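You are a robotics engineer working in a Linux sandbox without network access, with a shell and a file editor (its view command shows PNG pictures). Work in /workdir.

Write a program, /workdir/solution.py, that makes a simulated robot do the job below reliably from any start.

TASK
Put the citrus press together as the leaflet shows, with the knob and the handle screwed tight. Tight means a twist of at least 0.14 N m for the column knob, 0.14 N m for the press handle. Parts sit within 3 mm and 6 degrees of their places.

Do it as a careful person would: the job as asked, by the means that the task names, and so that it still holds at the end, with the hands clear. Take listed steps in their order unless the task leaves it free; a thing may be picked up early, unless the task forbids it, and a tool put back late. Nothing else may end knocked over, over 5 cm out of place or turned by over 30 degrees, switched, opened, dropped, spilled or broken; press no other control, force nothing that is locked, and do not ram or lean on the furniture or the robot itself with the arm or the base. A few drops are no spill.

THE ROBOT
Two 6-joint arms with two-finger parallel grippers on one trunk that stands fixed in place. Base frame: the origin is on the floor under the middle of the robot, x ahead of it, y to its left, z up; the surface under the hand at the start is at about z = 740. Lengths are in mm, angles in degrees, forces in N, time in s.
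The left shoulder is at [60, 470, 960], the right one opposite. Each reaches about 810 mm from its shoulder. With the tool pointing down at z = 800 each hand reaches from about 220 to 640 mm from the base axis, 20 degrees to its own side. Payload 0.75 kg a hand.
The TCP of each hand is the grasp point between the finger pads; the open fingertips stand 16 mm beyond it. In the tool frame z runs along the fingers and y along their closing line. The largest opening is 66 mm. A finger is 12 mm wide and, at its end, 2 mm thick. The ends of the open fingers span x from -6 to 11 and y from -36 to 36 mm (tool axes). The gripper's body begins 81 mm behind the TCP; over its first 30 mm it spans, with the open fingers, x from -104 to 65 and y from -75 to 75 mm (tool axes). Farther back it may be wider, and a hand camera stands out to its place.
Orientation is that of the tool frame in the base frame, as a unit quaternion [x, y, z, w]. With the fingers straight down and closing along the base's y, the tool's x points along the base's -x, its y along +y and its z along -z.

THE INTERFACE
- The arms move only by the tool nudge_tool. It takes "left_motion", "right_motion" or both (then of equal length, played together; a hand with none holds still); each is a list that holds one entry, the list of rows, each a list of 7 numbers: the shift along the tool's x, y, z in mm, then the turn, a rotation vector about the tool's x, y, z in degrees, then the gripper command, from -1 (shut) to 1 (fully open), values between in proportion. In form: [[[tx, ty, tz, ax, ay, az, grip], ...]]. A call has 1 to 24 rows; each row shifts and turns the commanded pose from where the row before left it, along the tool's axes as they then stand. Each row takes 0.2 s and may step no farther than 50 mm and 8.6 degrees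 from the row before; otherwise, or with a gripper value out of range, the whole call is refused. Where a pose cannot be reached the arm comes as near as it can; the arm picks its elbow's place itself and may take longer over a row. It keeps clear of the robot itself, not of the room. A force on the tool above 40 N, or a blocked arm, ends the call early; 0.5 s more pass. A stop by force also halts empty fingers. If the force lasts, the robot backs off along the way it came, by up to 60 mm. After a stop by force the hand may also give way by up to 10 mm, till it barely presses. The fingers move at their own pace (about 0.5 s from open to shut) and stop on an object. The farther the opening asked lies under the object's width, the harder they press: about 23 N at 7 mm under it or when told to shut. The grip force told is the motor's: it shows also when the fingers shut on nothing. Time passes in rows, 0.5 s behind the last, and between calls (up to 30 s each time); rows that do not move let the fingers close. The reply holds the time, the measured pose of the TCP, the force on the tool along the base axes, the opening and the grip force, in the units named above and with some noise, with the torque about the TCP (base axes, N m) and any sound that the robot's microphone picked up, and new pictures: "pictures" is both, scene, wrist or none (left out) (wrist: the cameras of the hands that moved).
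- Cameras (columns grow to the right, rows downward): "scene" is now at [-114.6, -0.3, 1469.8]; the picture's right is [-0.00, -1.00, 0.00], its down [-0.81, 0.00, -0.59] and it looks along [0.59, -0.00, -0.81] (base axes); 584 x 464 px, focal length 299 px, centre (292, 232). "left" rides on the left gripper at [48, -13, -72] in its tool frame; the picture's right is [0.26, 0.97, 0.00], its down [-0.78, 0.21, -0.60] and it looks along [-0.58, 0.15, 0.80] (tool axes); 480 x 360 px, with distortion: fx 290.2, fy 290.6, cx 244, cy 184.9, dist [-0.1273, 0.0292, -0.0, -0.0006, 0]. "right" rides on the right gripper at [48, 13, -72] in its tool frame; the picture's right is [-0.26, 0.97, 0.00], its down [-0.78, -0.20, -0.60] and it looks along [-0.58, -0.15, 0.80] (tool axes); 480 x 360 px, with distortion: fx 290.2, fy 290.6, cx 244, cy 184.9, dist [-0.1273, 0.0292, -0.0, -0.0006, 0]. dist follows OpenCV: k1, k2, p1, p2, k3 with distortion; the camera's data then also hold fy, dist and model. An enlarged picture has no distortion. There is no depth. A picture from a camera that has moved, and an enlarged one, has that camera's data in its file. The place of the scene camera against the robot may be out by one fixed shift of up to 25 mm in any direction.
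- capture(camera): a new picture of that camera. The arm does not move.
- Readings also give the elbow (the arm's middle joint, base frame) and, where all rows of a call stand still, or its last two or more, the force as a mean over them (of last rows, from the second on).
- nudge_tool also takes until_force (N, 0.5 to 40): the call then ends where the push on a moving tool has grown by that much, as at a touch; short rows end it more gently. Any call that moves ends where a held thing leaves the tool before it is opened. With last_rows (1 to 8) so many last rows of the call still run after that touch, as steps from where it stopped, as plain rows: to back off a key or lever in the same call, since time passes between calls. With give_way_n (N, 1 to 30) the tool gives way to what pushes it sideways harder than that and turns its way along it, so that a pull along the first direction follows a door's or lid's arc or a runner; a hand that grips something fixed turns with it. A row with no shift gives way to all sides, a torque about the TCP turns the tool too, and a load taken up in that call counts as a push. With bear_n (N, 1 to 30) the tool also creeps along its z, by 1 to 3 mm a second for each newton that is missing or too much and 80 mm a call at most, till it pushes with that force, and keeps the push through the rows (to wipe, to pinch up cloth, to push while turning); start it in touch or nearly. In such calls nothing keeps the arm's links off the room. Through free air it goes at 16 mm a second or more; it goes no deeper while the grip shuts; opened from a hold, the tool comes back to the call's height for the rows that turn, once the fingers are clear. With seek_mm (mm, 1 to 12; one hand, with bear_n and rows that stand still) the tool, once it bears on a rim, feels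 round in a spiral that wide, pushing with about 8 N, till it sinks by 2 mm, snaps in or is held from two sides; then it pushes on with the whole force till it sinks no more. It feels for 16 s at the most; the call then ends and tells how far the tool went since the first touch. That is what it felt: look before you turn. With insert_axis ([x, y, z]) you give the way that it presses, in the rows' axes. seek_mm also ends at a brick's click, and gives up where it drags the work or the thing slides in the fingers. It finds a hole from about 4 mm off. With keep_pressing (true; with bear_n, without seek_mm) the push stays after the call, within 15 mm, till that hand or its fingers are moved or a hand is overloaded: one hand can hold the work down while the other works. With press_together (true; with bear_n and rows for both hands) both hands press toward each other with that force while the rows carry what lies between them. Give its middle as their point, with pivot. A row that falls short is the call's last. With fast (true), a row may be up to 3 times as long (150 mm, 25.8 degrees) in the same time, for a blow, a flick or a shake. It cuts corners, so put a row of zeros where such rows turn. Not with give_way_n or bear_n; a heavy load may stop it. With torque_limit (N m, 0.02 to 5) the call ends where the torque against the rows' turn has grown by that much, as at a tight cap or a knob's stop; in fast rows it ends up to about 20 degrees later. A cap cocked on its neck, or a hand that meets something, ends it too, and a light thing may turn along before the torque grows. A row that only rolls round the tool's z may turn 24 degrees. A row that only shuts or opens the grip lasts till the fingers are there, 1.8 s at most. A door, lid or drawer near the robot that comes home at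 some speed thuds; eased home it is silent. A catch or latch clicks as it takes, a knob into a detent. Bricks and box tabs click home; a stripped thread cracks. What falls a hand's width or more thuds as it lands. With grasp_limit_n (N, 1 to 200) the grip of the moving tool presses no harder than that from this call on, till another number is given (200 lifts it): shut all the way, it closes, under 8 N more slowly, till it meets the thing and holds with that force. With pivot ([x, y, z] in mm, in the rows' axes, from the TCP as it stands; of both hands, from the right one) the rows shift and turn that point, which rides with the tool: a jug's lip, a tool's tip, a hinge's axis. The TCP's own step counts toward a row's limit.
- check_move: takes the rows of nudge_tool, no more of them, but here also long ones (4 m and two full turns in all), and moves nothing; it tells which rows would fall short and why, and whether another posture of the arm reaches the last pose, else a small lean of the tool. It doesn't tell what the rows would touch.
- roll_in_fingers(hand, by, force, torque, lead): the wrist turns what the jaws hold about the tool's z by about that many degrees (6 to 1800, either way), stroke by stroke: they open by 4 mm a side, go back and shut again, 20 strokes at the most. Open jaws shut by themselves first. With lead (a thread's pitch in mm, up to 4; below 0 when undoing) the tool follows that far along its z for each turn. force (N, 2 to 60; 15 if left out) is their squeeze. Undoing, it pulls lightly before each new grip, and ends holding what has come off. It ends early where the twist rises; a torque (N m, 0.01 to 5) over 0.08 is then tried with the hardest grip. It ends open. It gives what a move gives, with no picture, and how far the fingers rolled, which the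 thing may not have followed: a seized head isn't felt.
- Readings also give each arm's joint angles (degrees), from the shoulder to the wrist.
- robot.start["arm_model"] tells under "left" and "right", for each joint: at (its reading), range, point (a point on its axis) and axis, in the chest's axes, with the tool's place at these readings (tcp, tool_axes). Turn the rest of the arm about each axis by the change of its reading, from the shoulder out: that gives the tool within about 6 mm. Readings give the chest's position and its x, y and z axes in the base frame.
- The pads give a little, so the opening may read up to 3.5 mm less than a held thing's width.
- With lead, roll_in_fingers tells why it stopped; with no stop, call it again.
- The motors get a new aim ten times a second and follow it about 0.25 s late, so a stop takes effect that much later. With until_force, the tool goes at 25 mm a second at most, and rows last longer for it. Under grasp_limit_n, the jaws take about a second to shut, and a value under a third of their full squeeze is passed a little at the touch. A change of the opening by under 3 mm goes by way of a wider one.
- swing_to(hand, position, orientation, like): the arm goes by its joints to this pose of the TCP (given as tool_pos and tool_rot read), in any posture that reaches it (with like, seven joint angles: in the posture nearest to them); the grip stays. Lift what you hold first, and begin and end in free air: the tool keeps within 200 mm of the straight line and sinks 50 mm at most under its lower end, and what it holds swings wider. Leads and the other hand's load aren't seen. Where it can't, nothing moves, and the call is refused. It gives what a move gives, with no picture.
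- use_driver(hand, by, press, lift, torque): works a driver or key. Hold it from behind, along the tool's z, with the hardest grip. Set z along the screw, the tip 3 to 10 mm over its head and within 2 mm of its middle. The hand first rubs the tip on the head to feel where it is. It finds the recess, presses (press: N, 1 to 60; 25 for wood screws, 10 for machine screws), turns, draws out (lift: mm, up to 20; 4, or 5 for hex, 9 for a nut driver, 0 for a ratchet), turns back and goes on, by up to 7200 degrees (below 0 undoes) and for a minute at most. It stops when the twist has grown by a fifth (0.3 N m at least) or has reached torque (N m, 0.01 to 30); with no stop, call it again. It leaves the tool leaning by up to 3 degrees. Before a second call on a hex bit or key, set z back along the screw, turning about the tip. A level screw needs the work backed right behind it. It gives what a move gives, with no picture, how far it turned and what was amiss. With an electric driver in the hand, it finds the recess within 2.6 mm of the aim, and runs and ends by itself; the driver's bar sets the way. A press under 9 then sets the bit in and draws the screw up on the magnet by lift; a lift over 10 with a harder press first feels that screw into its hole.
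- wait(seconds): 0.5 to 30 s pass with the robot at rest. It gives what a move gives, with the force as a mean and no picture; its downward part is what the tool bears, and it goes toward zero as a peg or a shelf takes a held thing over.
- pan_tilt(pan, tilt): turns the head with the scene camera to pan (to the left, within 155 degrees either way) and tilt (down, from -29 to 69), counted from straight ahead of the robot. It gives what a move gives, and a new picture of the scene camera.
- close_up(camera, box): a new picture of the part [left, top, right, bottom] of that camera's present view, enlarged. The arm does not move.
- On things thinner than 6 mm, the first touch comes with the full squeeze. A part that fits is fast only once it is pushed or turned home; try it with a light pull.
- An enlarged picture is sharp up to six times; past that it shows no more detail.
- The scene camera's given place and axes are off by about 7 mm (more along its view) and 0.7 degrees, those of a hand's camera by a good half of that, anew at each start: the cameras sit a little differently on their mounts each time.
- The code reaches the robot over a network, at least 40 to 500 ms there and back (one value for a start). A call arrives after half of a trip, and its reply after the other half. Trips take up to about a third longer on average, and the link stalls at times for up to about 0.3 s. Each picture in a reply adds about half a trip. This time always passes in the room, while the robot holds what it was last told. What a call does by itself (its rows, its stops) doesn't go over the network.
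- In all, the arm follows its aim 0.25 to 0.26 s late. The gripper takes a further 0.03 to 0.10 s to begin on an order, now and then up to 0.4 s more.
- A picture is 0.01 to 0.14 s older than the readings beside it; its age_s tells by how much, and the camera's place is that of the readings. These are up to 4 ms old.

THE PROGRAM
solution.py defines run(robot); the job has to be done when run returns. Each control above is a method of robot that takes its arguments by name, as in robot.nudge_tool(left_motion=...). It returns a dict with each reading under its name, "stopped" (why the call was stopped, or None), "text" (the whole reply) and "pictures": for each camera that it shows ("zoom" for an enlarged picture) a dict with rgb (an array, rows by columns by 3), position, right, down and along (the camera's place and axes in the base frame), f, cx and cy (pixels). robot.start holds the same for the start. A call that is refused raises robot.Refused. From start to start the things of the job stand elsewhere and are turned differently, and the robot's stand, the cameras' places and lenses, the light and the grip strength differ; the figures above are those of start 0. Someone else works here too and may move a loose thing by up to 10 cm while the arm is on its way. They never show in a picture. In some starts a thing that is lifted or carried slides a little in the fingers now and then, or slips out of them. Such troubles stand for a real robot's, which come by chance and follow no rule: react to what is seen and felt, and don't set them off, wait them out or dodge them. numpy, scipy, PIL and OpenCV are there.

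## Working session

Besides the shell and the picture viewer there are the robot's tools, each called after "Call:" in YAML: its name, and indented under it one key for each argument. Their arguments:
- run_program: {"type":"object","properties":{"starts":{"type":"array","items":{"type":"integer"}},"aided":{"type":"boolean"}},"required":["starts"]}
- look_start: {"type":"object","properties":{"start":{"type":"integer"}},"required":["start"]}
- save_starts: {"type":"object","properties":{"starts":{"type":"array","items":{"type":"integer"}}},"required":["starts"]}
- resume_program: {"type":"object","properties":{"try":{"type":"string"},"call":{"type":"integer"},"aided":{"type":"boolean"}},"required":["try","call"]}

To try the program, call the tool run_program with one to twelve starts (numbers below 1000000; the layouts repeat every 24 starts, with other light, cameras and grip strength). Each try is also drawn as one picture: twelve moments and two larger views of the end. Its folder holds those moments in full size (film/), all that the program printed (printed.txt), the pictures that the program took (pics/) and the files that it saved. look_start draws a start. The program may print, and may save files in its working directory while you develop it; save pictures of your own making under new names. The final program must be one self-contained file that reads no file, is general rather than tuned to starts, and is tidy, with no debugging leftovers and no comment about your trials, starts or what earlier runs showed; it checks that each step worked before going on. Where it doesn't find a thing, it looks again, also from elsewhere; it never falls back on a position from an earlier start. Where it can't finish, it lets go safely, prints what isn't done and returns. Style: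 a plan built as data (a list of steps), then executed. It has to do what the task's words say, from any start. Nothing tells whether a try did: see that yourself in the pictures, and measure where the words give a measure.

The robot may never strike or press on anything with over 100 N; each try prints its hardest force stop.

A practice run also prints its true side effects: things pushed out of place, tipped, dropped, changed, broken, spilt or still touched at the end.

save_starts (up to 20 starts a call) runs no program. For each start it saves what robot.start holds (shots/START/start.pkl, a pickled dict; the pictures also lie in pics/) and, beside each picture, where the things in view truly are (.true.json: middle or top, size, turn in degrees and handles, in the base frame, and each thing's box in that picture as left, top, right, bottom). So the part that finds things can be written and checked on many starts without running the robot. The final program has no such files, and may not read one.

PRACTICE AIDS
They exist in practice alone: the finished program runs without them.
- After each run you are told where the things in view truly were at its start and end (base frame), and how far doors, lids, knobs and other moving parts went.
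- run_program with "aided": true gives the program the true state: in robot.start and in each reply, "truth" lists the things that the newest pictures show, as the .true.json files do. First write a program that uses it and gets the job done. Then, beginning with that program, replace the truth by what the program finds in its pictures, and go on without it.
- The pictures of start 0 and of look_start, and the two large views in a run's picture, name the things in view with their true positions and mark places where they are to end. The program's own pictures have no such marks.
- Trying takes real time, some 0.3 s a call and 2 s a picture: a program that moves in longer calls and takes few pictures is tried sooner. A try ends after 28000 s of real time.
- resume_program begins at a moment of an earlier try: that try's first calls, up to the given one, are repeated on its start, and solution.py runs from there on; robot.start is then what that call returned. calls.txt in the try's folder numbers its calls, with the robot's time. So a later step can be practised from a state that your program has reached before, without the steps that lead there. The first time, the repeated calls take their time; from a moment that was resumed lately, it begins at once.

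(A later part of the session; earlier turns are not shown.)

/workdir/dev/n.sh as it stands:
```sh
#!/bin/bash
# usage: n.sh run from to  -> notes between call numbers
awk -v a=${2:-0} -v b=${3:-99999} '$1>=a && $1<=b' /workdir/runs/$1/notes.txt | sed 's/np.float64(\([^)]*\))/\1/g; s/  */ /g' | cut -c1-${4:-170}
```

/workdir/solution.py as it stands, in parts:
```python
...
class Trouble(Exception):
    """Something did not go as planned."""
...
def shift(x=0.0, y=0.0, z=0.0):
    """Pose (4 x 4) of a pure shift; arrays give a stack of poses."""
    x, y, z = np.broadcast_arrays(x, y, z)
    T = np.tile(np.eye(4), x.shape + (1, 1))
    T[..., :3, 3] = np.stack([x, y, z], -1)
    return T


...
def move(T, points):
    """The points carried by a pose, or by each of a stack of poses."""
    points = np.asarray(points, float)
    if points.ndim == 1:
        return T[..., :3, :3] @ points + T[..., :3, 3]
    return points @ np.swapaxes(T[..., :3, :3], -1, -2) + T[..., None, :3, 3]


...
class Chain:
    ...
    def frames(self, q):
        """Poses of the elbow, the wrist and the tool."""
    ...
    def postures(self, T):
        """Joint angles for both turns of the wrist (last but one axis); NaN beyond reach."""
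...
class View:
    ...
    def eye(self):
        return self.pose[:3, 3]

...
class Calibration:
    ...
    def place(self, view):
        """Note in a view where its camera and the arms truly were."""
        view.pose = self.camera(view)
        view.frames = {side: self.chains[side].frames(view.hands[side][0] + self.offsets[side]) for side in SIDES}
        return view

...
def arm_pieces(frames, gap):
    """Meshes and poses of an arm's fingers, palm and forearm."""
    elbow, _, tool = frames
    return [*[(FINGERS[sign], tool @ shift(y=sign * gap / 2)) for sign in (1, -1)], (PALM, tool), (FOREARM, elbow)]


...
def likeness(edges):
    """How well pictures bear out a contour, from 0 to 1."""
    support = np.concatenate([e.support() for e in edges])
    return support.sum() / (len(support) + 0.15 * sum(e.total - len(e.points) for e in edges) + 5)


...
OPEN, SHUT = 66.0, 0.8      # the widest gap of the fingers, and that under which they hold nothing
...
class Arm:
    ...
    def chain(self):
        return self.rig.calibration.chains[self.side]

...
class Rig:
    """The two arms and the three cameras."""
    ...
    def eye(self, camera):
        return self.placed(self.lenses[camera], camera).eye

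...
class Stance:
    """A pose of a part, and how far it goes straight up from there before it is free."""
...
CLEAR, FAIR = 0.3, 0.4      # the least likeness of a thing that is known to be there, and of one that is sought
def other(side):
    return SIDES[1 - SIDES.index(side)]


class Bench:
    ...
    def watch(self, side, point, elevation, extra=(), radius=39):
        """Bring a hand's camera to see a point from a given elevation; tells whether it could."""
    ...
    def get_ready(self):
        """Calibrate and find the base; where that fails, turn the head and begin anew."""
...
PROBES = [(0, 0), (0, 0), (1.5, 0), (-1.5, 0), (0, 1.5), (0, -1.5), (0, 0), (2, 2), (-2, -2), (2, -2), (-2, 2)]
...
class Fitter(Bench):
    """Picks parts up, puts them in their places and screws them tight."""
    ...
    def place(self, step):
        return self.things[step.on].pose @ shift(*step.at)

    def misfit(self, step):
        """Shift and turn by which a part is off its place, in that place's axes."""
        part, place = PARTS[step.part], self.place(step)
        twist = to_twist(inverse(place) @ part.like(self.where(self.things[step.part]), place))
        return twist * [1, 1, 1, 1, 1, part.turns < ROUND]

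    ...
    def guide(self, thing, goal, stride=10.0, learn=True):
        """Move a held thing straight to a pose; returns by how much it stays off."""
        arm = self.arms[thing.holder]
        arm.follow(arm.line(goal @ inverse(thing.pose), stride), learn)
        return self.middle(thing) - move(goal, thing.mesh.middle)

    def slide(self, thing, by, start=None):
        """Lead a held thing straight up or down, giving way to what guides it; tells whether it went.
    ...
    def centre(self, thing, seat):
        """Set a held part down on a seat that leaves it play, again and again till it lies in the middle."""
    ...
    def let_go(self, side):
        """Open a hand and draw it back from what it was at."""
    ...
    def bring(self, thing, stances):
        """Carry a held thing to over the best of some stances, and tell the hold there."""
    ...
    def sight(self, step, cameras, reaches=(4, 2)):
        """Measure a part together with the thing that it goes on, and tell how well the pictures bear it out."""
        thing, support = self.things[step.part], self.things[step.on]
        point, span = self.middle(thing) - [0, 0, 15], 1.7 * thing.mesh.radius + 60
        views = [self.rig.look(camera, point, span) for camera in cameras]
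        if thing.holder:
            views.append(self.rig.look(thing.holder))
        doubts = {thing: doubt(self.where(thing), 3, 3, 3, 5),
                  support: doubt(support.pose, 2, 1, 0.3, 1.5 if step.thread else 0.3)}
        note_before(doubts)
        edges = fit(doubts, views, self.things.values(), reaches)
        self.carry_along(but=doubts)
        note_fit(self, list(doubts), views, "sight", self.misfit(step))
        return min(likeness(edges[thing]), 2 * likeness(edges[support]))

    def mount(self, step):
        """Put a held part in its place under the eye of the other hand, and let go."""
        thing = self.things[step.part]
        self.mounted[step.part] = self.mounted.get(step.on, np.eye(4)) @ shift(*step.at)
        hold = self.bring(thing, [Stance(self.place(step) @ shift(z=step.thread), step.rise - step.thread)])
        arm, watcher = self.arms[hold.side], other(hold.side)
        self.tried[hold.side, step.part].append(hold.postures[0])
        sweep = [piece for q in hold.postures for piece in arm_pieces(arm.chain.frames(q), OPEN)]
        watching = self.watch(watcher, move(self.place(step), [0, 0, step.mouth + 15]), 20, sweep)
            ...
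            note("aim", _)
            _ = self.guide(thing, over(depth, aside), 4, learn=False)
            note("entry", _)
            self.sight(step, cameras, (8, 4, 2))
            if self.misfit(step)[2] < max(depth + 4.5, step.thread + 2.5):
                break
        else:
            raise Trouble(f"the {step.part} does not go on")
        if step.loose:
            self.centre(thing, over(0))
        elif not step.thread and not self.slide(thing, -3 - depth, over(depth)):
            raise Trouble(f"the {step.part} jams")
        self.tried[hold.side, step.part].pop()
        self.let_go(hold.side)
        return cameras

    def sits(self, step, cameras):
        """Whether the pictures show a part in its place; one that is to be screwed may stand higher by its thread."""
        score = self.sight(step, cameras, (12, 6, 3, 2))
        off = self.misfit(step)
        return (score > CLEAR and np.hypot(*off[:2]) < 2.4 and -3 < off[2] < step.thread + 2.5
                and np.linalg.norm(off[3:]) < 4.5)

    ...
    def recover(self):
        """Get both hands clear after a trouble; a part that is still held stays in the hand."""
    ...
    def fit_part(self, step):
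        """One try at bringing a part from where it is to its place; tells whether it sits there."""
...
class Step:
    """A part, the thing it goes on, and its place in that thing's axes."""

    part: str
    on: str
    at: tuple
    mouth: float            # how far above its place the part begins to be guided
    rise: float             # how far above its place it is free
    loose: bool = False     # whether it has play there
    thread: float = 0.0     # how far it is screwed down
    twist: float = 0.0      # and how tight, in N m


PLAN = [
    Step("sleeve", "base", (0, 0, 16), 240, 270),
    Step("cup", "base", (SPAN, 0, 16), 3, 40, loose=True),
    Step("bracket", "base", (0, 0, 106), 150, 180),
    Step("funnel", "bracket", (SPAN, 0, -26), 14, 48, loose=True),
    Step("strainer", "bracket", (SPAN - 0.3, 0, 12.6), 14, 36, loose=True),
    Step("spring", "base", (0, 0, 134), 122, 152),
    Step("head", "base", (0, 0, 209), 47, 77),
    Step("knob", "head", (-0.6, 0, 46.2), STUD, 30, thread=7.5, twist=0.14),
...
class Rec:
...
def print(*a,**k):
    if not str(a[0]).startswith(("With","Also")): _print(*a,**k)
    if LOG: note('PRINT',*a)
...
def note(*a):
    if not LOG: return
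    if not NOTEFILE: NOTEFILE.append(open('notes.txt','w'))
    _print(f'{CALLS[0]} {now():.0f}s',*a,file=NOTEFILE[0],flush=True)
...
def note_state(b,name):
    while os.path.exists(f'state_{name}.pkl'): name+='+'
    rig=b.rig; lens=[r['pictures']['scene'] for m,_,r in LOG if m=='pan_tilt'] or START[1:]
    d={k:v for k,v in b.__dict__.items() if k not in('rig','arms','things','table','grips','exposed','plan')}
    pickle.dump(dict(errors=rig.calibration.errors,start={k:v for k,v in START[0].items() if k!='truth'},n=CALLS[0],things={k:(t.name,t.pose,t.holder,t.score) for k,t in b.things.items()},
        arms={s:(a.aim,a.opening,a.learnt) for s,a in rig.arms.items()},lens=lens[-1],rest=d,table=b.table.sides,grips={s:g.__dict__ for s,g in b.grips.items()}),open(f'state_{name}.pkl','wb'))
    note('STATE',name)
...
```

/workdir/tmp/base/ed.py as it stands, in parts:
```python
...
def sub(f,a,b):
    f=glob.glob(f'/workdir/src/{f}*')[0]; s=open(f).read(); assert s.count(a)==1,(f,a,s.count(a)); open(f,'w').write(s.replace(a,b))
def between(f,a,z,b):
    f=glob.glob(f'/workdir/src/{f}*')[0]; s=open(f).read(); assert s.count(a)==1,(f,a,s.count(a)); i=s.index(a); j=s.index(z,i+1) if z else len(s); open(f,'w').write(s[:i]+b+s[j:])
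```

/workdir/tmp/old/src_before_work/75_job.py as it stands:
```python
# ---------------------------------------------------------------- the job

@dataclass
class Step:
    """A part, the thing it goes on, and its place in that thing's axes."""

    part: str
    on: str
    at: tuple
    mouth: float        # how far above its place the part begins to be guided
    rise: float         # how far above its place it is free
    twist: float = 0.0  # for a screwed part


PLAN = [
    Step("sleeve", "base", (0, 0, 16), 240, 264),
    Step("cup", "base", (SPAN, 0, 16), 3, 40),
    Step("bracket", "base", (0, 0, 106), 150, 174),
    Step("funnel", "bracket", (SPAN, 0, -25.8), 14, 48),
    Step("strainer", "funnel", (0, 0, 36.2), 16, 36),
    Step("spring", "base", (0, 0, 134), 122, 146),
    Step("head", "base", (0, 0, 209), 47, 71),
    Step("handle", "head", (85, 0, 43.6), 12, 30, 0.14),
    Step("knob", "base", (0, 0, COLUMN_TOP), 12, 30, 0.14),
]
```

```bash
cd /workdir; cp -r src tmp/bak/src_038; cat dev/ed.py; cat dev/stress4.py | head -70; cat build.sh; grep -n "self.sight" src/*
```

```text
import glob
def sub(f,a,b):
    f=glob.glob(f'/workdir/src/{f}*')[0]; s=open(f).read(); assert s.count(a)==1,(f,a,s.count(a)); open(f,'w').write(s.replace(a,b))
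def between(f,a,z,b):
    f=glob.glob(f'/workdir/src/{f}*')[0]; s=open(f).read(); assert s.count(a)==1,(f,a,s.count(a)); i=s.index(a); j=s.index(z,i+1) if z else len(s); open(f,'w').write(s[:i]+b+s[j:])
LAY={'spring':((90,0),lambda g:g.makeshift),'knob':((73,0),lambda g:g.width==28.7),'handle':((89,0),lambda g:g.makeshift)}
def lay(b,step):
    for _ in range(3):
        part=PARTS[step.part]; b.survey(); b.locate(step.part); thing=b.things[step.part]; b.park(*SIDES)
        spaces={side:b.space(side,step.part) for side in SIDES}; goals=free_stances(part,[LAY[step.part][0]],b.table,b.others(step.part))
        between=free_stances(part,part.rests[1:],b.table,b.others(step.part)) if step.part=='head' else []
        holds,cost=Holds(part,part.grips,[Stance(thing.pose),*goals,*between],spaces).carries(len(goals))
        if holds is None: raise Trouble('cannot lay it')
        note('LAY',step.part); note_plan(step,holds,cost)
        b.pick(thing,holds[0]); b.set_down(thing,[holds[1].stance]); b.tried.clear()
        if len(holds)==2: del b.things[step.part]; note('LAID',step.part); return
def forcing(b,step):
    special=[g for g in PARTS[step.part].grips if LAY[step.part][1](g)]; rest=[g for g in PARTS[step.part].grips if not LAY[step.part][1](g)]
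    def plan(s):
        del b.plan; part=PARTS[s.part]; every=part.grips; init=Holds.__init__
        def only(self,*a):
            init(self,*a); self.cost[0][:,[not LAY[s.part][1](g) for g in every]]=np.inf
        Holds.__init__=only
        try: return b.plan(s)
        finally: Holds.__init__=init
    if special: b.plan=plan
def run(robot):
    rec=Rec(robot); START.append(robot.start); b=Fitter(Rig(rec)); Fitter.screw=lambda self,step: None
    try:
        b.get_ready(); note_state(b,'start')
        for step in PLAN:
            if time.time()-T0>4500: raise RuntimeError('time is up')
            if step.part=='handle': b.mounted['knob']=b.mounted['knob']@shift(z=7)
            if step.part in LAY:
                try: lay(b,step); forcing(b,step)
                except Trouble as e: note('PRINT not laid',e); b.recover()
            if not b.do(step): break
            b.__dict__.pop('plan',None)
        b.stand_down()
    except RuntimeError as e: print('Giving up:',e); b.__dict__.pop('plan',None); note_state(b,'failed')
    except Exception: note(traceback.format_exc()); print(traceback.format_exc()[-200:])
    print('Not done:',[step.part for step in PLAN if step.part not in b.done])
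    note(f'END cpu {time.process_time():.0f} real {time.time()-T0:.0f}')
#!/bin/bash
# usage: build.sh [experiment file]   -> solution.py ; always refreshes dev/lib.py
cd /workdir; cat src/*.py dev/devtools.py > dev/lib.py
if [ -n "$1" ]; then cat dev/lib.py "$1" > solution.py; else cat src/*.py > solution.py; fi
src/70_work.py:239:        if self.sight(step, cameras, (16, 8, 4, 2)) < CLEAR:
src/70_work.py:244:            self.sight(step, cameras, (8, 4, 2))
src/70_work.py:249:            self.sight(step, cameras, (8, 4, 2))
src/70_work.py:264:        score = self.sight(step, cameras, (12, 6, 3, 2))
src/70_work.py:295:        if self.sight(step, cameras, (16, 8, 4, 2)) < CLEAR:
```

```bash
cd /workdir; cat > tmp/edit1.py <<'E'
import sys; sys.path.insert(0,'dev')
from ed import *
sub('70','''"""Measure a part together with the thing that it goes on, and tell how well the pictures bear it out."""''',
 '''"""Measure a part together with the thing that it goes on, and tell how well the pictures bear out each."""''')
sub('70',"return min(likeness(edges[thing]), 2 * likeness(edges[support]))","return likeness(edges[thing]), 2 * likeness(edges[support])")
between('70','    def mount(self, step):','    def sits(self','''    def enter(self, step, turn, cameras):
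        """Feel with a held part for the mouth of its place; returns the part's pose once it is in."""
        thing, depth = self.things[step.part], max(step.mouth - 9, step.thread - 3)
        for aside in PROBES:
            over, near, inside = (self.place(step) @ shift(*aside, height + step.droop) @ turn
                                  for height in (step.mouth + 8, step.mouth + 4, depth))
            self.guide(thing, over)
            before, _ = self.sight(step, cameras, (8, 4, 2))
            _ = self.guide(thing, near)
            note("aim", _)
            _ = self.guide(thing, inside, 4, learn=False)
            note("entry", _)
            after, _ = self.sight(step, cameras, (8, 4, 2))
            note("kept", round(before, 2), round(after, 2))
            if after < 0.55 * before and not step.loose:
                raise Trouble(f"the {step.part} seems to have slid in the fingers")
            if self.misfit(step)[2] < max(depth + 4.5, step.thread + 2.5):
                return depth
        raise Trouble(f"the {step.part} does not go on")

    def mount(self, step):
        """Put a held part in its place under the eye of the other hand, and let go."""
        thing = self.things[step.part]
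        self.mounted[step.part] = self.mounted.get(step.on, np.eye(4)) @ shift(*step.at)
        hold = self.bring(thing, [Stance(self.place(step) @ shift(z=step.thread), step.rise - step.thread)])
        arm, watcher = self.arms[hold.side], other(hold.side)
        self.tried[hold.side, step.part].append(hold.postures[0])
        sweep = [piece for q in hold.postures for piece in arm_pieces(arm.chain.frames(q), OPEN)]
        watching = self.watch(watcher, move(self.place(step), [0, 0, step.mouth + 15]), 20, sweep)
        cameras = ["scene", watcher] if watching else ["scene"]
        if min(self.sight(step, cameras, (16, 8, 4, 2))) < CLEAR:
            raise Trouble(f"the {step.part} or its place does not look as it should")
        height = self.enter(step, hold.turn, cameras)
        seat = self.place(step) @ hold.turn
        if step.loose:
            self.centre(thing, seat)
        elif not step.thread and not self.slide(thing, -3 - height, self.place(step) @ shift(z=height) @ hold.turn):
            raise Trouble(f"the {step.part} jams")
        self.tried[hold.side, step.part].pop()
        self.let_go(hold.side)
        return cameras

''')
sub('70','''returns the part's pose once it is in."""''','''tells how high over that it has come in."""''')
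sub('70','''        seat = self.place(step) @ hold.turn
        if step.loose:
            self.centre(thing, seat)
''','''        if step.loose:
            self.centre(thing, self.place(step) @ hold.turn)
''')
sub('70',"score = self.sight(step, cameras, (12, 6, 3, 2))","score = min(self.sight(step, cameras, (12, 6, 3, 2)))")
sub('70','''        if self.sight(step, cameras, (16, 8, 4, 2)) < CLEAR:
            raise Trouble(f"the {step.part} does not look as it should")''','''        if min(self.sight(step, cameras, (16, 8, 4, 2))) < CLEAR:
            raise Trouble(f"the {step.part} does not look as it should")''')
sub('75','''    thread: float = 0.0 ''','''    droop: float = 0.0      # by how much its weight draws the arm down
    thread: float = 0.0 ''')
sub('75','''Step("head", "base", (0, 0, 209), 47, 77),''','''Step("head", "base", (0, 0, 209), 47, 80, droop=3),''')
E
python3 tmp/edit1.py; grep -n "_ = self.guide\|, _ = " src/70*; cat > dev/stress5.py <<'E'
class Entered(Exception): pass
def run(robot):
    rec=Rec(robot); START.append(robot.start); b=Fitter(Rig(rec)); step=PLAN[6]; plain=list(PROBES); enter=Fitter.enter
    def entering(self,*a):
        enter(self,*a); raise Entered()
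    Fitter.enter=entering
    try:
        b.get_ready(); note_state(b,'start')
        rounds=[(3,[]),(3,[(2.5,0),(0,-2.5)]),(0,[(0,2.5),(-2.5,0),(0,-2.5)])]; forced=True
        for _ in range(8):
            if not rounds or time.time()-T0>1100: break
            step.droop=rounds[0][0]; PROBES[:]=(rounds[0][1] if forced else [])+plain; note('ROUND',rounds[0],forced)
            try: b.fit_part(step)
            except Entered:
                note('ENTERED'); rounds.pop(0); forced=True; b.recover(); b.tried.clear()
            except Trouble as e:
                note('PRINT',e); forced='slid' not in str(e); b.recover()
    except RuntimeError as e: print('Giving up:',e)
    except Exception: note(traceback.format_exc()); print(traceback.format_exc()[-200:])
    note(f'END cpu {time.process_time():.0f} real {time.time()-T0:.0f}')
E
./build.sh dev/stress5.py; python3 -m py_compile solution.py
```

```text
232:            before, _ = self.sight(step, cameras, (8, 4, 2))
233:            _ = self.guide(thing, near)
235:            _ = self.guide(thing, inside, 4, learn=False)
237:            after, _ = self.sight(step, cameras, (8, 4, 2))
```

```bash
cd /workdir; sed -i 's/47, 80, droop=3/47, 77, droop=3/' src/75_job.py; ./build.sh dev/stress5.py; python3 -m py_compile solution.py; grep -n '"head", "base"' solution.py
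```

```text
2251:    Step("head", "base", (0, 0, 209), 47, 77, droop=3),
```

Call:
run_program:
  starts: [37,61,40,64,29,41,45,58]
  aided: true

```text
start 37: the program ran to its end; ended at 301 s after 175 calls; force stops 0; side effects: cp head is still touched; picture: runs/039_start37/film.png
truly, at the start (base frame, mm): press base middle [431.0, 16.0, 874.0], turned -90.0 degrees; juice cup middle [458.0, 151.0, 768.0], turned 27.0 degrees; spacer sleeve middle [296.0, -104.0, 785.0], turned -178.0 degrees; ring bracket middle [593.0, 298.0, 754.0], turned 177.0 degrees; juice funnel middle [350.0, -378.0, 766.0], turned 90.0 degrees; strainer cone middle [488.0, -125.0, 761.0], turned 89.0 degrees; coil spring middle [593.0, 174.0, 777.0], turned 148.0 degrees; press head middle [395.0, 342.0, 768.0], turned 6.0 degrees; column knob middle [554.0, -214.0, 755.0], turned -87.0 degrees; press handle middle [472.0, -392.0, 789.0], turned 62.0 degrees; drying ring middle [353.0, -230.0, 760.0], turned 90.0 degrees; peg board middle [505.0, -272.0, 751.0], turned -86.0 degrees; leaflet middle [677.0, -240.0, 873.0], turned -90.0 degrees
truly, at the end (base frame, mm): press base middle [431.0, 16.0, 874.0], turned -90.0 degrees; juice cup middle [458.0, 151.0, 768.0], turned 27.0 degrees; spacer sleeve middle [296.0, -104.0, 785.0], turned -178.0 degrees; ring bracket middle [593.0, 298.0, 754.0], turned 177.0 degrees; juice funnel middle [350.0, -378.0, 766.0], turned 90.0 degrees; strainer cone middle [488.0, -125.0, 761.0], turned 89.0 degrees; coil spring middle [593.0, 174.0, 777.0], turned 148.0 degrees; press head middle [434.0, 17.0, 1048.0], turned -90.0 degrees; column knob middle [554.0, -214.0, 755.0], turned -87.0 degrees; press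 handle middle [472.0, -392.0, 789.0], turned 62.0 degrees; drying ring middle [353.0, -230.0, 760.0], turned 90.0 degrees; leaflet middle [677.0, -240.0, 873.0], turned -90.0 degrees; yellow bitters bottle middle [273.0, -860.0, 807.0], turned 7.0 degrees; peg board middle [505.0, -272.0, 751.0], turned -86.0 degrees; green bitters bottle middle [363.0, -860.0, 807.0], turned -6.0 degrees

start 61: the program ran to its end; ended at 520 s after 327 calls; force stops 0; side effects: cp head is still touched; picture: runs/039_start61/film.png
truly, at the start (base frame, mm): press base middle [431.0, 16.0, 874.0], turned -90.0 degrees; juice cup middle [458.0, 150.0, 768.0], turned 27.0 degrees; spacer sleeve middle [296.0, -104.0, 785.0], turned -179.0 degrees; ring bracket middle [593.0, 298.0, 754.0], turned 177.0 degrees; juice funnel middle [350.0, -378.0, 766.0], turned 90.0 degrees; strainer cone middle [488.0, -126.0, 761.0], turned 89.0 degrees; coil spring middle [593.0, 173.0, 777.0], turned 148.0 degrees; press head middle [395.0, 342.0, 768.0], turned 6.0 degrees; column knob middle [554.0, -214.0, 755.0], turned -87.0 degrees; press handle middle [472.0, -392.0, 789.0], turned 62.0 degrees; drying ring middle [353.0, -230.0, 760.0], turned 90.0 degrees; peg board middle [505.0, -272.0, 751.0], turned -86.0 degrees; leaflet middle [677.0, -240.0, 873.0], turned -90.0 degrees
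truly, at the end (base frame, mm): press base middle [431.0, 16.0, 874.0], turned -90.0 degrees; juice cup middle [458.0, 150.0, 768.0], turned 27.0 degrees; spacer sleeve middle [296.0, -104.0, 785.0], turned -179.0 degrees; ring bracket middle [593.0, 298.0, 754.0], turned 177.0 degrees; juice funnel middle [350.0, -378.0, 766.0], turned 90.0 degrees; strainer cone middle [488.0, -126.0, 761.0], turned 89.0 degrees; coil spring middle [593.0, 173.0, 777.0], turned 148.0 degrees; press head middle [435.0, 14.0, 1049.0], turned -90.0 degrees; column knob middle [554.0, -214.0, 755.0], turned -87.0 degrees; press handle middle [472.0, -392.0, 789.0], turned 62.0 degrees; leaflet middle [677.0, -240.0, 873.0], turned -90.0 degrees; drying ring middle [353.0, -230.0, 760.0], turned 90.0 degrees; peg board middle [505.0, -272.0, 751.0], turned -86.0 degrees

start 40: the program ran to its end; ended at 469 s after 264 calls; force stops 1, the hardest at 40 N; side effects: cp head is still touched; picture: runs/039_start40/film.png
truly, at the start (base frame, mm): press base middle [551.0, 20.0, 874.0], turned -90.0 degrees; juice cup middle [488.0, -111.0, 768.0], turned -10.0 degrees; spacer sleeve middle [408.0, -100.0, 785.0], turned 5.0 degrees; ring bracket middle [521.0, 261.0, 754.0], turned -87.0 degrees; juice funnel middle [469.0, -358.0, 766.0], turned 23.0 degrees; strainer cone middle [601.0, -130.0, 761.0], turned 77.0 degrees; coil spring middle [403.0, 89.0, 777.0], turned -156.0 degrees; press head middle [490.0, 430.0, 768.0], turned -70.0 degrees; column knob middle [624.0, -330.0, 766.0], turned -47.0 degrees; press handle middle [634.0, -412.0, 789.0], turned -77.0 degrees; drying ring middle [453.0, -230.0, 760.0], turned 90.0 degrees; peg board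 middle [601.0, -293.0, 751.0], turned -95.0 degrees
truly, at the end (base frame, mm): press base middle [550.0, 20.0, 874.0], turned -90.0 degrees; juice cup middle [488.0, -111.0, 768.0], turned -10.0 degrees; spacer sleeve middle [408.0, -100.0, 785.0], turned 5.0 degrees; ring bracket middle [521.0, 261.0, 754.0], turned -87.0 degrees; juice funnel middle [469.0, -358.0, 766.0], turned 23.0 degrees; strainer cone middle [601.0, -130.0, 761.0], turned 77.0 degrees; coil spring middle [403.0, 89.0, 777.0], turned -156.0 degrees; press head middle [553.0, 21.0, 1050.0], turned -91.0 degrees; column knob middle [624.0, -330.0, 766.0], turned -47.0 degrees; press handle middle [634.0, -412.0, 789.0], turned -77.0 degrees; leaflet middle [771.0, -175.0, 873.0], turned -93.0 degrees; drying ring middle [453.0, -230.0, 760.0], turned 90.0 degrees; peg board middle [601.0, -293.0, 751.0], turned -95.0 degrees

start 64: the program ran to its end; ended at 377 s after 187 calls; force stops 0; side effects: cp head is still touched; picture: runs/039_start64/film.png
truly, at the start (base frame, mm): press base middle [551.0, 20.0, 874.0], turned -90.0 degrees; juice cup middle [488.0, -111.0, 768.0], turned -10.0 degrees; spacer sleeve middle [408.0, -100.0, 785.0], turned 5.0 degrees; ring bracket middle [521.0, 261.0, 754.0], turned -87.0 degrees; juice funnel middle [469.0, -358.0, 766.0], turned 23.0 degrees; strainer cone middle [601.0, -130.0, 761.0], turned 77.0 degrees; coil spring middle [403.0, 89.0, 777.0], turned -156.0 degrees; press head middle [490.0, 430.0, 768.0], turned -70.0 degrees; column knob middle [624.0, -330.0, 766.0], turned -47.0 degrees; press handle middle [634.0, -412.0, 789.0], turned -77.0 degrees; drying ring middle [453.0, -230.0, 760.0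], turned 90.0 degrees; peg board middle [601.0, -293.0, 751.0], turned -95.0 degrees; leaflet middle [771.0, -175.0, 873.0], turned -93.0 degrees
truly, at the end (base frame, mm): press base middle [551.0, 20.0, 874.0], turned -90.0 degrees; juice cup middle [488.0, -111.0, 768.0], turned -10.0 degrees; spacer sleeve middle [408.0, -100.0, 785.0], turned 5.0 degrees; ring bracket middle [521.0, 261.0, 754.0], turned -87.0 degrees; juice funnel middle [469.0, -358.0, 766.0], turned 23.0 degrees; strainer cone middle [601.0, -130.0, 761.0], turned 77.0 degrees; coil spring middle [403.0, 89.0, 777.0], turned -156.0 degrees; press head middle [577.0, 21.0, 1074.0], turned -88.0 degrees; column knob middle [624.0, -330.0, 766.0], turned -47.0 degrees; press handle middle [634.0, -412.0, 789.0], turned -77.0 degrees; leaflet middle [771.0, -175.0, 873.0], turned -93.0 degrees; drying ring middle [453.0, -230.0, 760.0], turned 90.0 degrees; yellow bitters bottle middle [373.0, -860.0, 807.0], turned 6.0 degrees

start 29: the program ran to its end; ended at 507 s after 273 calls; force stops 0; side effects: cp head is still touched; picture: runs/039_start29/film.png
truly, at the start (base frame, mm): press base middle [451.0, 120.0, 874.0], turned -90.0 degrees; juice cup middle [659.0, 193.0, 768.0], turned 166.0 degrees; spacer sleeve middle [298.0, 144.0, 785.0], turned 119.0 degrees; ring bracket middle [378.0, 360.0, 754.0], turned -131.0 degrees; juice funnel middle [334.0, -78.0, 770.0], turned 102.0 degrees; strainer cone middle [549.0, 277.0, 761.0], turned -166.0 degrees; coil spring middle [559.0, 438.0, 777.0], turned 108.0 degrees; press head middle [455.0, 535.0, 768.0], turned -81.0 degrees; column knob middle [464.0, -47.0, 754.0], turned -42.0 degrees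; press handle middle [335.0, 14.0, 789.0], turned -76.0 degrees; drying ring middle [334.0, -78.0, 760.0], turned 102.0 degrees; peg board middle [495.0, -142.0, 751.0], turned -99.0 degrees; leaflet middle [654.0, -181.0, 873.0], turned -89.0 degrees
truly, at the end (base frame, mm): press base middle [451.0, 120.0, 874.0], turned -90.0 degrees; juice cup middle [659.0, 193.0, 768.0], turned 166.0 degrees; spacer sleeve middle [298.0, 144.0, 785.0], turned 119.0 degrees; ring bracket middle [378.0, 360.0, 754.0], turned -131.0 degrees; juice funnel middle [334.0, -78.0, 770.0], turned 102.0 degrees; strainer cone middle [549.0, 277.0, 761.0], turned -166.0 degrees; coil spring middle [559.0, 438.0, 777.0], turned 108.0 degrees; press head middle [454.0, 119.0, 1044.0], turned -91.0 degrees; column knob middle [464.0, -47.0, 754.0], turned -42.0 degrees; press handle middle [335.0, 14.0, 789.0], turned -76.0 degrees; leaflet middle [654.0, -181.0, 873.0], turned -89.0 degrees; peg board middle [495.0, -142.0, 751.0], turned -99.0 degrees; drying ring middle [334.0, -78.0, 760.0], turned 102.0 degrees

start 41: the program ran to its end; ended at 513 s after 272 calls; force stops 0; side effects: cp head is still touched; picture: runs/039_start41/film.png
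truly, at the start (base frame, mm): press base middle [562.0, 14.0, 874.0], turned -94.0 degrees; juice cup middle [558.0, 137.0, 768.0], turned -92.0 degrees; spacer sleeve middle [490.0, 230.0, 785.0], turned -177.0 degrees; ring bracket middle [669.0, 223.0, 754.0], turned 175.0 degrees; juice funnel middle [425.0, -131.0, 764.0], turned 35.0 degrees; strainer cone middle [561.0, -156.0, 761.0], turned 178.0 degrees; coil spring middle [402.0, 104.0, 777.0], turned -112.0 degrees; press head middle [429.0, 424.0, 768.0], turned 122.0 degrees; column knob middle [552.0, -373.0, 754.0], turned 17.0 degrees; press handle middle [604.0, -393.0, 789.0], turned -20.0 degrees; drying ring middle [453.0, -230.0, 760.0], turned 90.0 degrees; peg board middle [598.0, -295.0, 751.0], turned -90.0 degrees
truly, at the end (base frame, mm): press base middle [562.0, 14.0, 874.0], turned -94.0 degrees; juice cup middle [558.0, 137.0, 768.0], turned -92.0 degrees; spacer sleeve middle [490.0, 230.0, 785.0], turned -177.0 degrees; ring bracket middle [669.0, 223.0, 754.0], turned 175.0 degrees; juice funnel middle [425.0, -131.0, 764.0], turned 35.0 degrees; strainer cone middle [561.0, -156.0, 761.0], turned 178.0 degrees; coil spring middle [402.0, 104.0, 777.0], turned -112.0 degrees; press head middle [566.0, 14.0, 1018.0], turned -95.0 degrees; column knob middle [552.0, -373.0, 754.0], turned 17.0 degrees; press handle middle [604.0, -393.0, 789.0], turned -20.0 degrees; leaflet middle [782.0, -225.0, 873.0], turned -88.0 degrees; drying ring middle [453.0, -230.0, 760.0], turned 90.0 degrees; peg board middle [598.0, -295.0, 751.0], turned -90.0 degrees; yellow bitters bottle middle [373.0, -860.0, 807.0], turned 6.0 degrees

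start 45: the program ran to its end; ended at 378 s after 240 calls; force stops 0; side effects: cp head is still touched; picture: runs/039_start45/film.png
truly, at the start (base frame, mm): press base middle [463.0, 70.0, 874.0], turned -89.0 degrees; juice cup middle [298.0, -20.0, 768.0], turned 176.0 degrees; spacer sleeve middle [403.0, -83.0, 785.0], turned -129.0 degrees; ring bracket middle [464.0, 236.0, 754.0], turned 74.0 degrees; juice funnel middle [378.0, -297.0, 766.0], turned 132.0 degrees; strainer cone middle [511.0, -73.0, 761.0], turned 120.0 degrees; coil spring middle [292.0, 67.0, 777.0], turned 20.0 degrees; press head middle [472.0, 428.0, 768.0], turned 9.0 degrees; column knob middle [531.0, -282.0, 766.0], turned 55.0 degrees; press handle middle [544.0, -360.0, 789.0], turned 25.0 degrees; drying ring middle [353.0, -180.0, 760.0], turned 90.0 degrees; peg board middle [510.0, -224.0, 751.0], turned -92.0 degrees; leaflet middle [677.0, -190.0, 873.0], turned -90.0 degrees
truly, at the end (base frame, mm): press base middle [463.0, 70.0, 874.0], turned -89.0 degrees; juice cup middle [298.0, -20.0, 768.0], turned 176.0 degrees; spacer sleeve middle [403.0, -83.0, 785.0], turned -129.0 degrees; ring bracket middle [464.0, 236.0, 754.0], turned 74.0 degrees; juice funnel middle [378.0, -297.0, 766.0], turned 132.0 degrees; strainer cone middle [511.0, -73.0, 761.0], turned 120.0 degrees; coil spring middle [292.0, 67.0, 777.0], turned 20.0 degrees; press head middle [466.0, 70.0, 1040.0], turned -88.0 degrees; column knob middle [531.0, -282.0, 766.0], turned 55.0 degrees; press handle middle [544.0, -360.0, 789.0], turned 25.0 degrees; leaflet middle [677.0, -190.0, 873.0], turned -90.0 degrees; peg board middle [510.0, -224.0, 751.0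], turned -92.0 degrees; drying ring middle [353.0, -180.0, 760.0], turned 90.0 degrees

start 58: the program ran to its end; ended at 516 s after 269 calls; force stops 0; side effects: cp head is still touched; picture: runs/039_start58/film.png
truly, at the start (base frame, mm): press base middle [445.0, 111.0, 874.0], turned -88.0 degrees; juice cup middle [295.0, -331.0, 768.0], turned 107.0 degrees; spacer sleeve middle [292.0, 163.0, 785.0], turned -9.0 degrees; ring bracket middle [367.0, 293.0, 754.0], turned 53.0 degrees; juice funnel middle [311.0, -120.0, 770.0], turned 81.0 degrees; strainer cone middle [435.0, -87.0, 761.0], turned 100.0 degrees; coil spring middle [548.0, 338.0, 777.0], turned -140.0 degrees; press head middle [482.0, 525.0, 768.0], turned -118.0 degrees; column knob middle [381.0, -354.0, 754.0], turned 4.0 degrees; press handle middle [359.0, -290.0, 757.0], turned -61.0 degrees; drying ring middle [311.0, -120.0, 760.0], turned 81.0 degrees; peg board middle [426.0, -246.0, 751.0], turned -89.0 degrees; leaflet middle [606.0, -197.0, 873.0], turned -87.0 degrees
truly, at the end (base frame, mm): press base middle [445.0, 111.0, 874.0], turned -89.0 degrees; juice cup middle [295.0, -331.0, 768.0], turned 107.0 degrees; spacer sleeve middle [292.0, 163.0, 785.0], turned -9.0 degrees; ring bracket middle [367.0, 293.0, 754.0], turned 53.0 degrees; juice funnel middle [311.0, -120.0, 770.0], turned 81.0 degrees; strainer cone middle [435.0, -87.0, 761.0], turned 100.0 degrees; coil spring middle [548.0, 338.0, 777.0], turned -140.0 degrees; press head middle [449.0, 112.0, 1036.0], turned -90.0 degrees; column knob middle [381.0, -354.0, 754.0], turned 4.0 degrees; press handle middle [359.0, -290.0, 757.0], turned -61.0 degrees; leaflet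 middle [606.0, -197.0, 873.0], turned -87.0 degrees; drying ring middle [311.0, -120.0, 760.0], turned 81.0 degrees; peg board middle [426.0, -246.0, 751.0], turned -89.0 degrees
```

```bash
cd /workdir; for s in 37 61 40 64 29 41 45 58; do echo "=== $s"; dev/n.sh 039_start$s 100 999 130 | grep -E "ROUND|ENTERED|PRINT|aim|entry|kept|!!|slide|in hand|PLAN|END|Error" | awk '{ $2=""; print }' | paste -sd'|' | sed 's/| *[0-9]* *\(entry\|kept\)/ \1/g' | tr '|' '\n'; done
```

```text
=== 37
112  PLAN head L54w22 0.1 [ 37.8 45.1 94.9 -35.3 84.9 152.5]
125  slide [-0.1 -0.1 -2.7]
126  slide [-0.9 0.4 -2.6]
130  in hand [ 0.5 -0.7 -2. -1.8 -0.3 1.3]
135  in hand [ 50.8 -0.5 -12.1 -1.5 45.4 -0.4]
135  PRINT the hand has no room to put the head down
139  in hand [-0.2 -0.8 -7. 0.1 -0. 0.5]
140  ROUND (3, []) True
140  PRINT the hand has no room to put the head down
144  in hand [ 0.5 0.2 6.4 -0.2 -0.3 -0.2]
145  ROUND (3, []) True
145  PRINT the hand has no room to put the head down
149  in hand [ 0.4 -0.3 0.2 -0. 0.2 0.2]
150  ROUND (3, []) True
150  PRINT the hand has no room to put the head down
154  in hand [ 1.1 -0. 4.6 0.2 -0.2 0. ]
155  ROUND (3, []) True
155  PRINT the hand has no room to put the head down
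159  in hand [-1.6 0.2 -6.9 -0. -0.1 -0.2]
160  ROUND (3, []) True
160  PRINT the hand has no room to put the head down
164  in hand [-0.2 -0.2 0. 0.2 -0. 0.1]
165  ROUND (3, []) True
165  PRINT the hand has no room to put the head down
169  in hand [-1.1 0.4 -7. 0.2 0. -0.2]
170  ROUND (3, []) True
170  PRINT the hand has no room to put the head down
174  in hand [-1. 4.2 0.5 6. 0.3 -1.1]
175  END cpu 63 real 481
=== 61
112  PLAN head L54w22 0.1 [ 37.8 45.2 94.8 -35.3 85.1 152.4]
123  slide [-0.8 0. -3.1]
124  slide [-0.7 0.7 -2.4]
128  in hand [-0.1 0.5 -0.4 -0.1 -0. -0. ]
133  in hand [ 0.7 1.6 0.3 -2.8 1.2 -0.7]
146  aim [-0.2 0.5 -3.1] entry [0.9 1.2 3.2] kept 0.44 0.41
157  aim [ 0. 0.2 -6.5] entry [0.5 1.4 4. ] kept 0.46 0.45
168  aim [ 0.2 -0.6 -3.5] entry [1.2 1.7 2.7] kept 0.46 0.46
179  aim [ 0.3 -0.4 -3.2] entry [-0.6 0.4 4. ] kept 0.44 0.44
190  aim [-0.6 0.8 -1.2] entry [0.5 1.1 3.6] kept 0.44 0.46
201  aim [-0. -0.8 -5.6] entry [ 0.5 -0. -3.2] kept 0.46 0.47
206  ENTERED
208  slide [ 0. 0. -0.9]
212  in hand [-0.2 0.9 -0.5 0.6 -1.1 -1.2]
213  ROUND (3, [(2.5, 0), (0, -2.5)]) True
220  in hand [-0. 0.2 0. -0. -0.1 -0.3]
233  aim [ 0.3 -1.1 -5.8] entry [1.2 1. 0.9] kept 0.48 0.5
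244  aim [-0. 0.2 -0.8] entry [-0.4 -0.6 -1. ] kept 0.5 0.5
249  ENTERED
251  slide [-0. -0.3 -1.7]
255  in hand [-0.5 0.2 -1. -0.4 -1.2 0.1]
256  ROUND (0, [(0, 2.5), (-2.5, 0), (0, -2.5)]) True
263  in hand [ 0.3 0.1 0.6 0.2 1. -0.2]
276  aim [-0.1 0.4 -1.4] entry [-1.2 -0.6 5.2] kept 0.51 0.2
281  PRINT the head seems to have slid in the fingers
283  slide [-0.2 0.2 -6.3]
289  in hand [ 1.4 -1. -1.1 -0.3 -4.9 1.4]
290  ROUND (0, [(0, 2.5), (-2.5, 0), (0, -2.5)]) False
299  in hand [ 0.2 -0. 1. -0.1 0.2 0. ]
312  aim [ 0.1 0.2 -5.9] entry [ 0.2 -0.1 -5.9] kept 0.54 0.53
317  ENTERED
319  slide [-0. 0.6 -3.7]
320  slide [ 0.2 -1. -7.2]
326  in hand [ 0.1 0.1 -0.4 -0. -0. -0. ]
327  END cpu 83 real 855
=== 40
112  PLAN head L60w22 0.8 [ 19.6 34.9 131.5 45.9 -50.3 -11.1]
125  slide [-2.1 0.7 -3.4]
126  slide [-1.7 0.5 -2.9]
130  in hand [-0.8 0.6 0.5 -0.8 -0. 0.7]
137  in hand [-0.1 -0.9 -0.1 1. -0.4 0.5]
151  aim [ 0.5 -0.2 -7.3] entry [ 0.1 0.5 -8. ] kept 0.48 0.53
156  ENTERED
158  slide [-0. 0.4 -5.3]
162  in hand [-0.1 -0.9 0.1 0.7 -0.3 0.8]
163  ROUND (3, [(2.5, 0), (0, -2.5)]) True
169  in hand [ 0.5 -0.1 -0. 0.3 0.3 -0. ]
185  aim [ 1. 0.8 -6.2] entry [1.6 1.5 1.8] kept 0.51 0.45
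196  aim [ 0.3 -0.6 -7.9] entry [ 0.3 -0.7 -9.5] kept 0.47 0.52
201  ENTERED
203  !! nudge_tool stopped in row 9 (left hand): the force on the tool passed its limit at 40 N (the readings are from after t
203  PRINT Also, the left arm stopped: stopped in row 9 (left hand): the force on the tool passed its limit at 40 N (the readi
204  ROUND (0, [(0, 2.5), (-2.5, 0), (0, -2.5)]) True
214  in hand [ 2.6 1.3 2.1 -0.8 0.5 -1.4]
230  aim [ 0.7 0.1 -3.4] entry [0.4 0.2 8.8] kept 0.46 0.46
241  aim [-0.3 -0.5 -2.9] entry [ 0.5 -0.2 9.5] kept 0.45 0.45
252  aim [ 0.3 -0.6 -3.5] entry [ 0.1 0.7 -3.2] kept 0.47 0.51
257  ENTERED
259  slide [-0.4 -0.1 -4.9]
263  in hand [ 0.1 0.6 0.3 -0.5 0.3 -0.3]
264  END cpu 69 real 792
=== 64
112  PLAN head L60w22 0.8 [ 19.5 34.6 131.5 46. -50.1 -11.3]
126  slide [-1.1 0.5 -3.6]
127  slide [-1.5 -0.4 -2.3]
131  in hand [-3.2 0. -4.7 0.8 0.5 0.3]
138  in hand [ 0.1 0.1 -6.8 0.1 0.2 1.2]
140  in hand [51.7 -0.4 -4.9 -0. 37.9 -0.1]
147  in hand [ -0.3 0.4 6.1 -0.5 -65.6 0.1]
147  PRINT the head keeps sliding in the fingers
151  in hand [-0.9 -0.2 -1.4 -0.3 1.1 0.2]
152  ROUND (3, []) False
152  PRINT the hand has no room to put the head down
156  in hand [ 6.4 0.3 8.7 0.2 -0.1 0.5]
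157  ROUND (3, []) True
157  PRINT the hand has no room to put the head down
161  in hand [-0.1 0.1 0.8 0.1 0.1 0. ]
162  ROUND (3, []) True
162  PRINT the hand has no room to put the head down
166  in hand [0.1 0.1 0.6 0.1 0. 0.1]
167  ROUND (3, []) True
167  PRINT the hand has no room to put the head down
171  in hand [-0. -0.1 -1.1 -0.1 -0. -0.1]
172  ROUND (3, []) True
172  PRINT the hand has no room to put the head down
176  in hand [-0. -0. -0.1 -0. -0.1 -0.2]
177  ROUND (3, []) True
177  PRINT the hand has no room to put the head down
181  in hand [ 0. -0. -0.3 0. -0. 0. ]
182  ROUND (3, []) True
182  PRINT the hand has no room to put the head down
186  in hand [ 0. 0.1 1.3 0.1 -0.1 0.3]
187  END cpu 120 real 648
=== 29
112  PLAN head L54w22 0.0 [ -8.4 29.2 140.1 -0.1 -43.4 -0.2]
124  slide [-0.2 -0.8 -2.2]
125  slide [-0. 0.3 -0.4]
129  in hand [-0.1 0.2 0.2 -0.2 0.2 -0.1]
136  in hand [-1.1 1.6 0.1 -1.1 -0.9 -0.6]
152  aim [ 0.6 0.4 -3.6] entry [ 0.2 -1.6 3.4] kept 0.53 0.44
163  aim [-0.2 1.1 -0.8] entry [ 0.4 -0.1 -3.2] kept 0.47 0.48
168  ENTERED
170  slide [-0.1 -1.1 -6.5]
176  in hand [ 0.8 0. 0.8 0.1 1. -0.1]
177  ROUND (3, [(2.5, 0), (0, -2.5)]) True
185  in hand [ 0.1 0.3 0.1 -0.2 -0.1 -0.3]
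201  aim [ 0.3 0.4 -1.7] entry [ 1.3 0.3 -3.9] kept 0.47 0.49
206  ENTERED
208  slide [-1. -0.1 -4.9]
212  in hand [-0.2 0.4 -0.1 -0.2 -0.2 -0.3]
213  ROUND (0, [(0, 2.5), (-2.5, 0), (0, -2.5)]) True
223  in hand [-0. -0.4 -0. 0.1 -0.3 0.4]
239  aim [-0.3 0. -1.5] entry [-0. 1.3 6.3] kept 0.5 0.52
250  aim [-0.4 0.3 -2.7] entry [ 1.8 -0.9 8.6] kept 0.54 0.5
261  aim [ 0.2 0.2 -0.7] entry [-0.8 -1.9 -2.2] kept 0.5 0.51
266  ENTERED
268  slide [ 0.3 -1.8 -5. ]
272  in hand [-0.1 -0.1 0.6 -0.1 -0.1 0.2]
273  END cpu 59 real 781
=== 41
110  PLAN head L0w22 L0w22 L66w22 3.1 [ 8. 24.3 115.3 -0.1 40.3 39.3]
116  PRINT the head is not where it was
118  ROUND (3, []) True
132  PLAN head L60w22 2.4 [ -0.9 53.9 78.6 40.9 94.6 -146.2]
146  slide [-1.1 0.6 -3.7]
147  slide [-1.2 0.2 -3.7]
151  in hand [-1.6 0.8 1.2 0.5 -0.2 -0.1]
157  in hand [ 1.2 0.9 0.3 -1.8 1.5 -0.5]
171  aim [ 0.4 -0.7 -6.9] entry [ 0.4 -0.2 3.5] kept 0.49 0.5
182  aim [-0.1 -1.1 -5.8] entry [0.2 0.3 5. ] kept 0.49 0.5
193  aim [-0. -0.5 -5.7] entry [1.1 1. 3.5] kept 0.49 0.5
204  aim [ 0.7 0.2 -2.9] entry [0. 0.6 3.5] kept 0.49 0.5
215  aim [-0.1 -1.7 -4.1] entry [-0.1 0.2 5.5] kept 0.49 0.5
226  aim [ 0.5 -0.1 -2.4] entry [ 0.4 0.3 -4.7] kept 0.48 0.48
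231  ENTERED
233  slide [-0. -1.3 -9.3]
239  in hand [ 0.8 0.1 0.3 0.1 1.2 -0. ]
240  ROUND (3, [(2.5, 0), (0, -2.5)]) True
242  PRINT the hand has no room to put the head down
246  in hand [ 0.3 0.1 0.1 -0. 0. -0.2]
247  ROUND (3, [(2.5, 0), (0, -2.5)]) True
247  PRINT the hand has no room to put the head down
251  in hand [ 0.1 0. -0. 0. 0. 0.1]
252  ROUND (3, [(2.5, 0), (0, -2.5)]) True
252  PRINT the hand has no room to put the head down
256  in hand [-0. -0.1 0. -0. -0. 0. ]
257  ROUND (3, [(2.5, 0), (0, -2.5)]) True
257  PRINT the hand has no room to put the head down
261  in hand [ 0.1 -0.1 -0.1 0. 0. 0. ]
262  ROUND (3, [(2.5, 0), (0, -2.5)]) True
262  PRINT the hand has no room to put the head down
266  in hand [-0.1 0. 0. 0. -0. -0. ]
267  ROUND (3, [(2.5, 0), (0, -2.5)]) True
267  PRINT the hand has no room to put the head down
271  in hand [ 0. -0.1 0.1 -0.1 -0. 0.3]
272  END cpu 98 real 799
=== 45
110  PLAN head L48w22 0.0 [ 23. 46.1 90.1 -40.2 77.9 -37.3]
123  slide [-3. 0.7 -4.3]
124  slide [-1.9 0.5 -3.9]
128  in hand [ 0.8 -1.1 -0.4 -0.2 -0.9 0.3]
134  in hand [ 0.4 0.5 1. 0.1 1.3 -1. ]
147  aim [ 0.3 -0.2 -2.9] entry [ 0.8 -0.9 3.7] kept 0.56 0.53
158  aim [ 0.6 0.4 -5.1] entry [-0.4 -0.7 0.1] kept 0.55 0.56
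163  ENTERED
165  slide [-0.1 -0.5 -4.3]
169  in hand [ 0.8 0.1 0.3 0. 0.9 -0.3]
170  ROUND (3, [(2.5, 0), (0, -2.5)]) True
175  in hand [ 0.2 -0.1 -0. -0. 0.1 -0.1]
189  aim [-0.5 -0.2 -3.9] entry [ 1. -0.8 -1.9] kept 0.56 0.58
194  ENTERED
196  slide [-0.6 -0.4 -9.4]
202  in hand [ 0. 0.1 0.1 0.2 -0.4 0.5]
203  ROUND (0, [(0, 2.5), (-2.5, 0), (0, -2.5)]) True
210  in hand [-0.2 -0.2 0.8 -0.3 0.2 -0.5]
226  aim [-1.1 0.6 -0.1] entry [ 0.6 -0.6 -4.3] kept 0.55 0.56
231  ENTERED
233  slide [-0.6 -0.5 -8.8]
239  in hand [ 0.3 -0.1 0.1 0.1 -0.2 0.2]
240  END cpu 32 real 621
=== 58
110  PLAN head L54w22 0.0 [-24.1 32.3 128.5 -65.5 -44.3 21.6]
124  slide [-0.6 0.6 -2.1]
125  slide [-1. 0.1 -2.8]
129  in hand [ 0.3 -0.1 1.9 0.4 -0.2 -0.3]
150  aim [ 0.5 -0.5 -4.2] entry [0.3 0.6 3.6] kept 0.43 0.45
161  aim [ 0.7 -0.1 -0.2] entry [-0.6 -0.3 -3.1] kept 0.44 0.45
166  ENTERED
168  slide [ 0.1 -0.6 -6.8]
174  in hand [ 1.8 0.6 -0.1 -0.8 2.6 -1.2]
175  ROUND (3, [(2.5, 0), (0, -2.5)]) True
181  in hand [-0.3 -0.2 0.1 -0.2 -0.3 0.4]
197  aim [-0.4 0.9 -1. ] entry [ 1.9 0.9 -2.4] kept 0.42 0.47
202  ENTERED
204  slide [-0.5 0.2 -6.4]
210  in hand [ 0.6 0. -0.3 -0.6 1. 0. ]
211  ROUND (0, [(0, 2.5), (-2.5, 0), (0, -2.5)]) True
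219  in hand [ 0. -0. -0. 0. -0.1 0.1]
233  aim [-0.1 -0.1 -2.4] entry [ 1.1 -0.8 7.1] kept 0.45 0.47
244  aim [ 0.1 -0.3 0.6] entry [-0.3 -1.4 8.3] kept 0.45 0.47
255  aim [ 0. -0.8 -1.7] entry [-0.1 -1.3 -2.1] kept 0.48 0.46
260  ENTERED
262  slide [-0.5 0. -6.7]
268  in hand [ 0.5 0.2 -1.7 0.6 -1.7 -0.8]
269  END cpu 87 real 836
```

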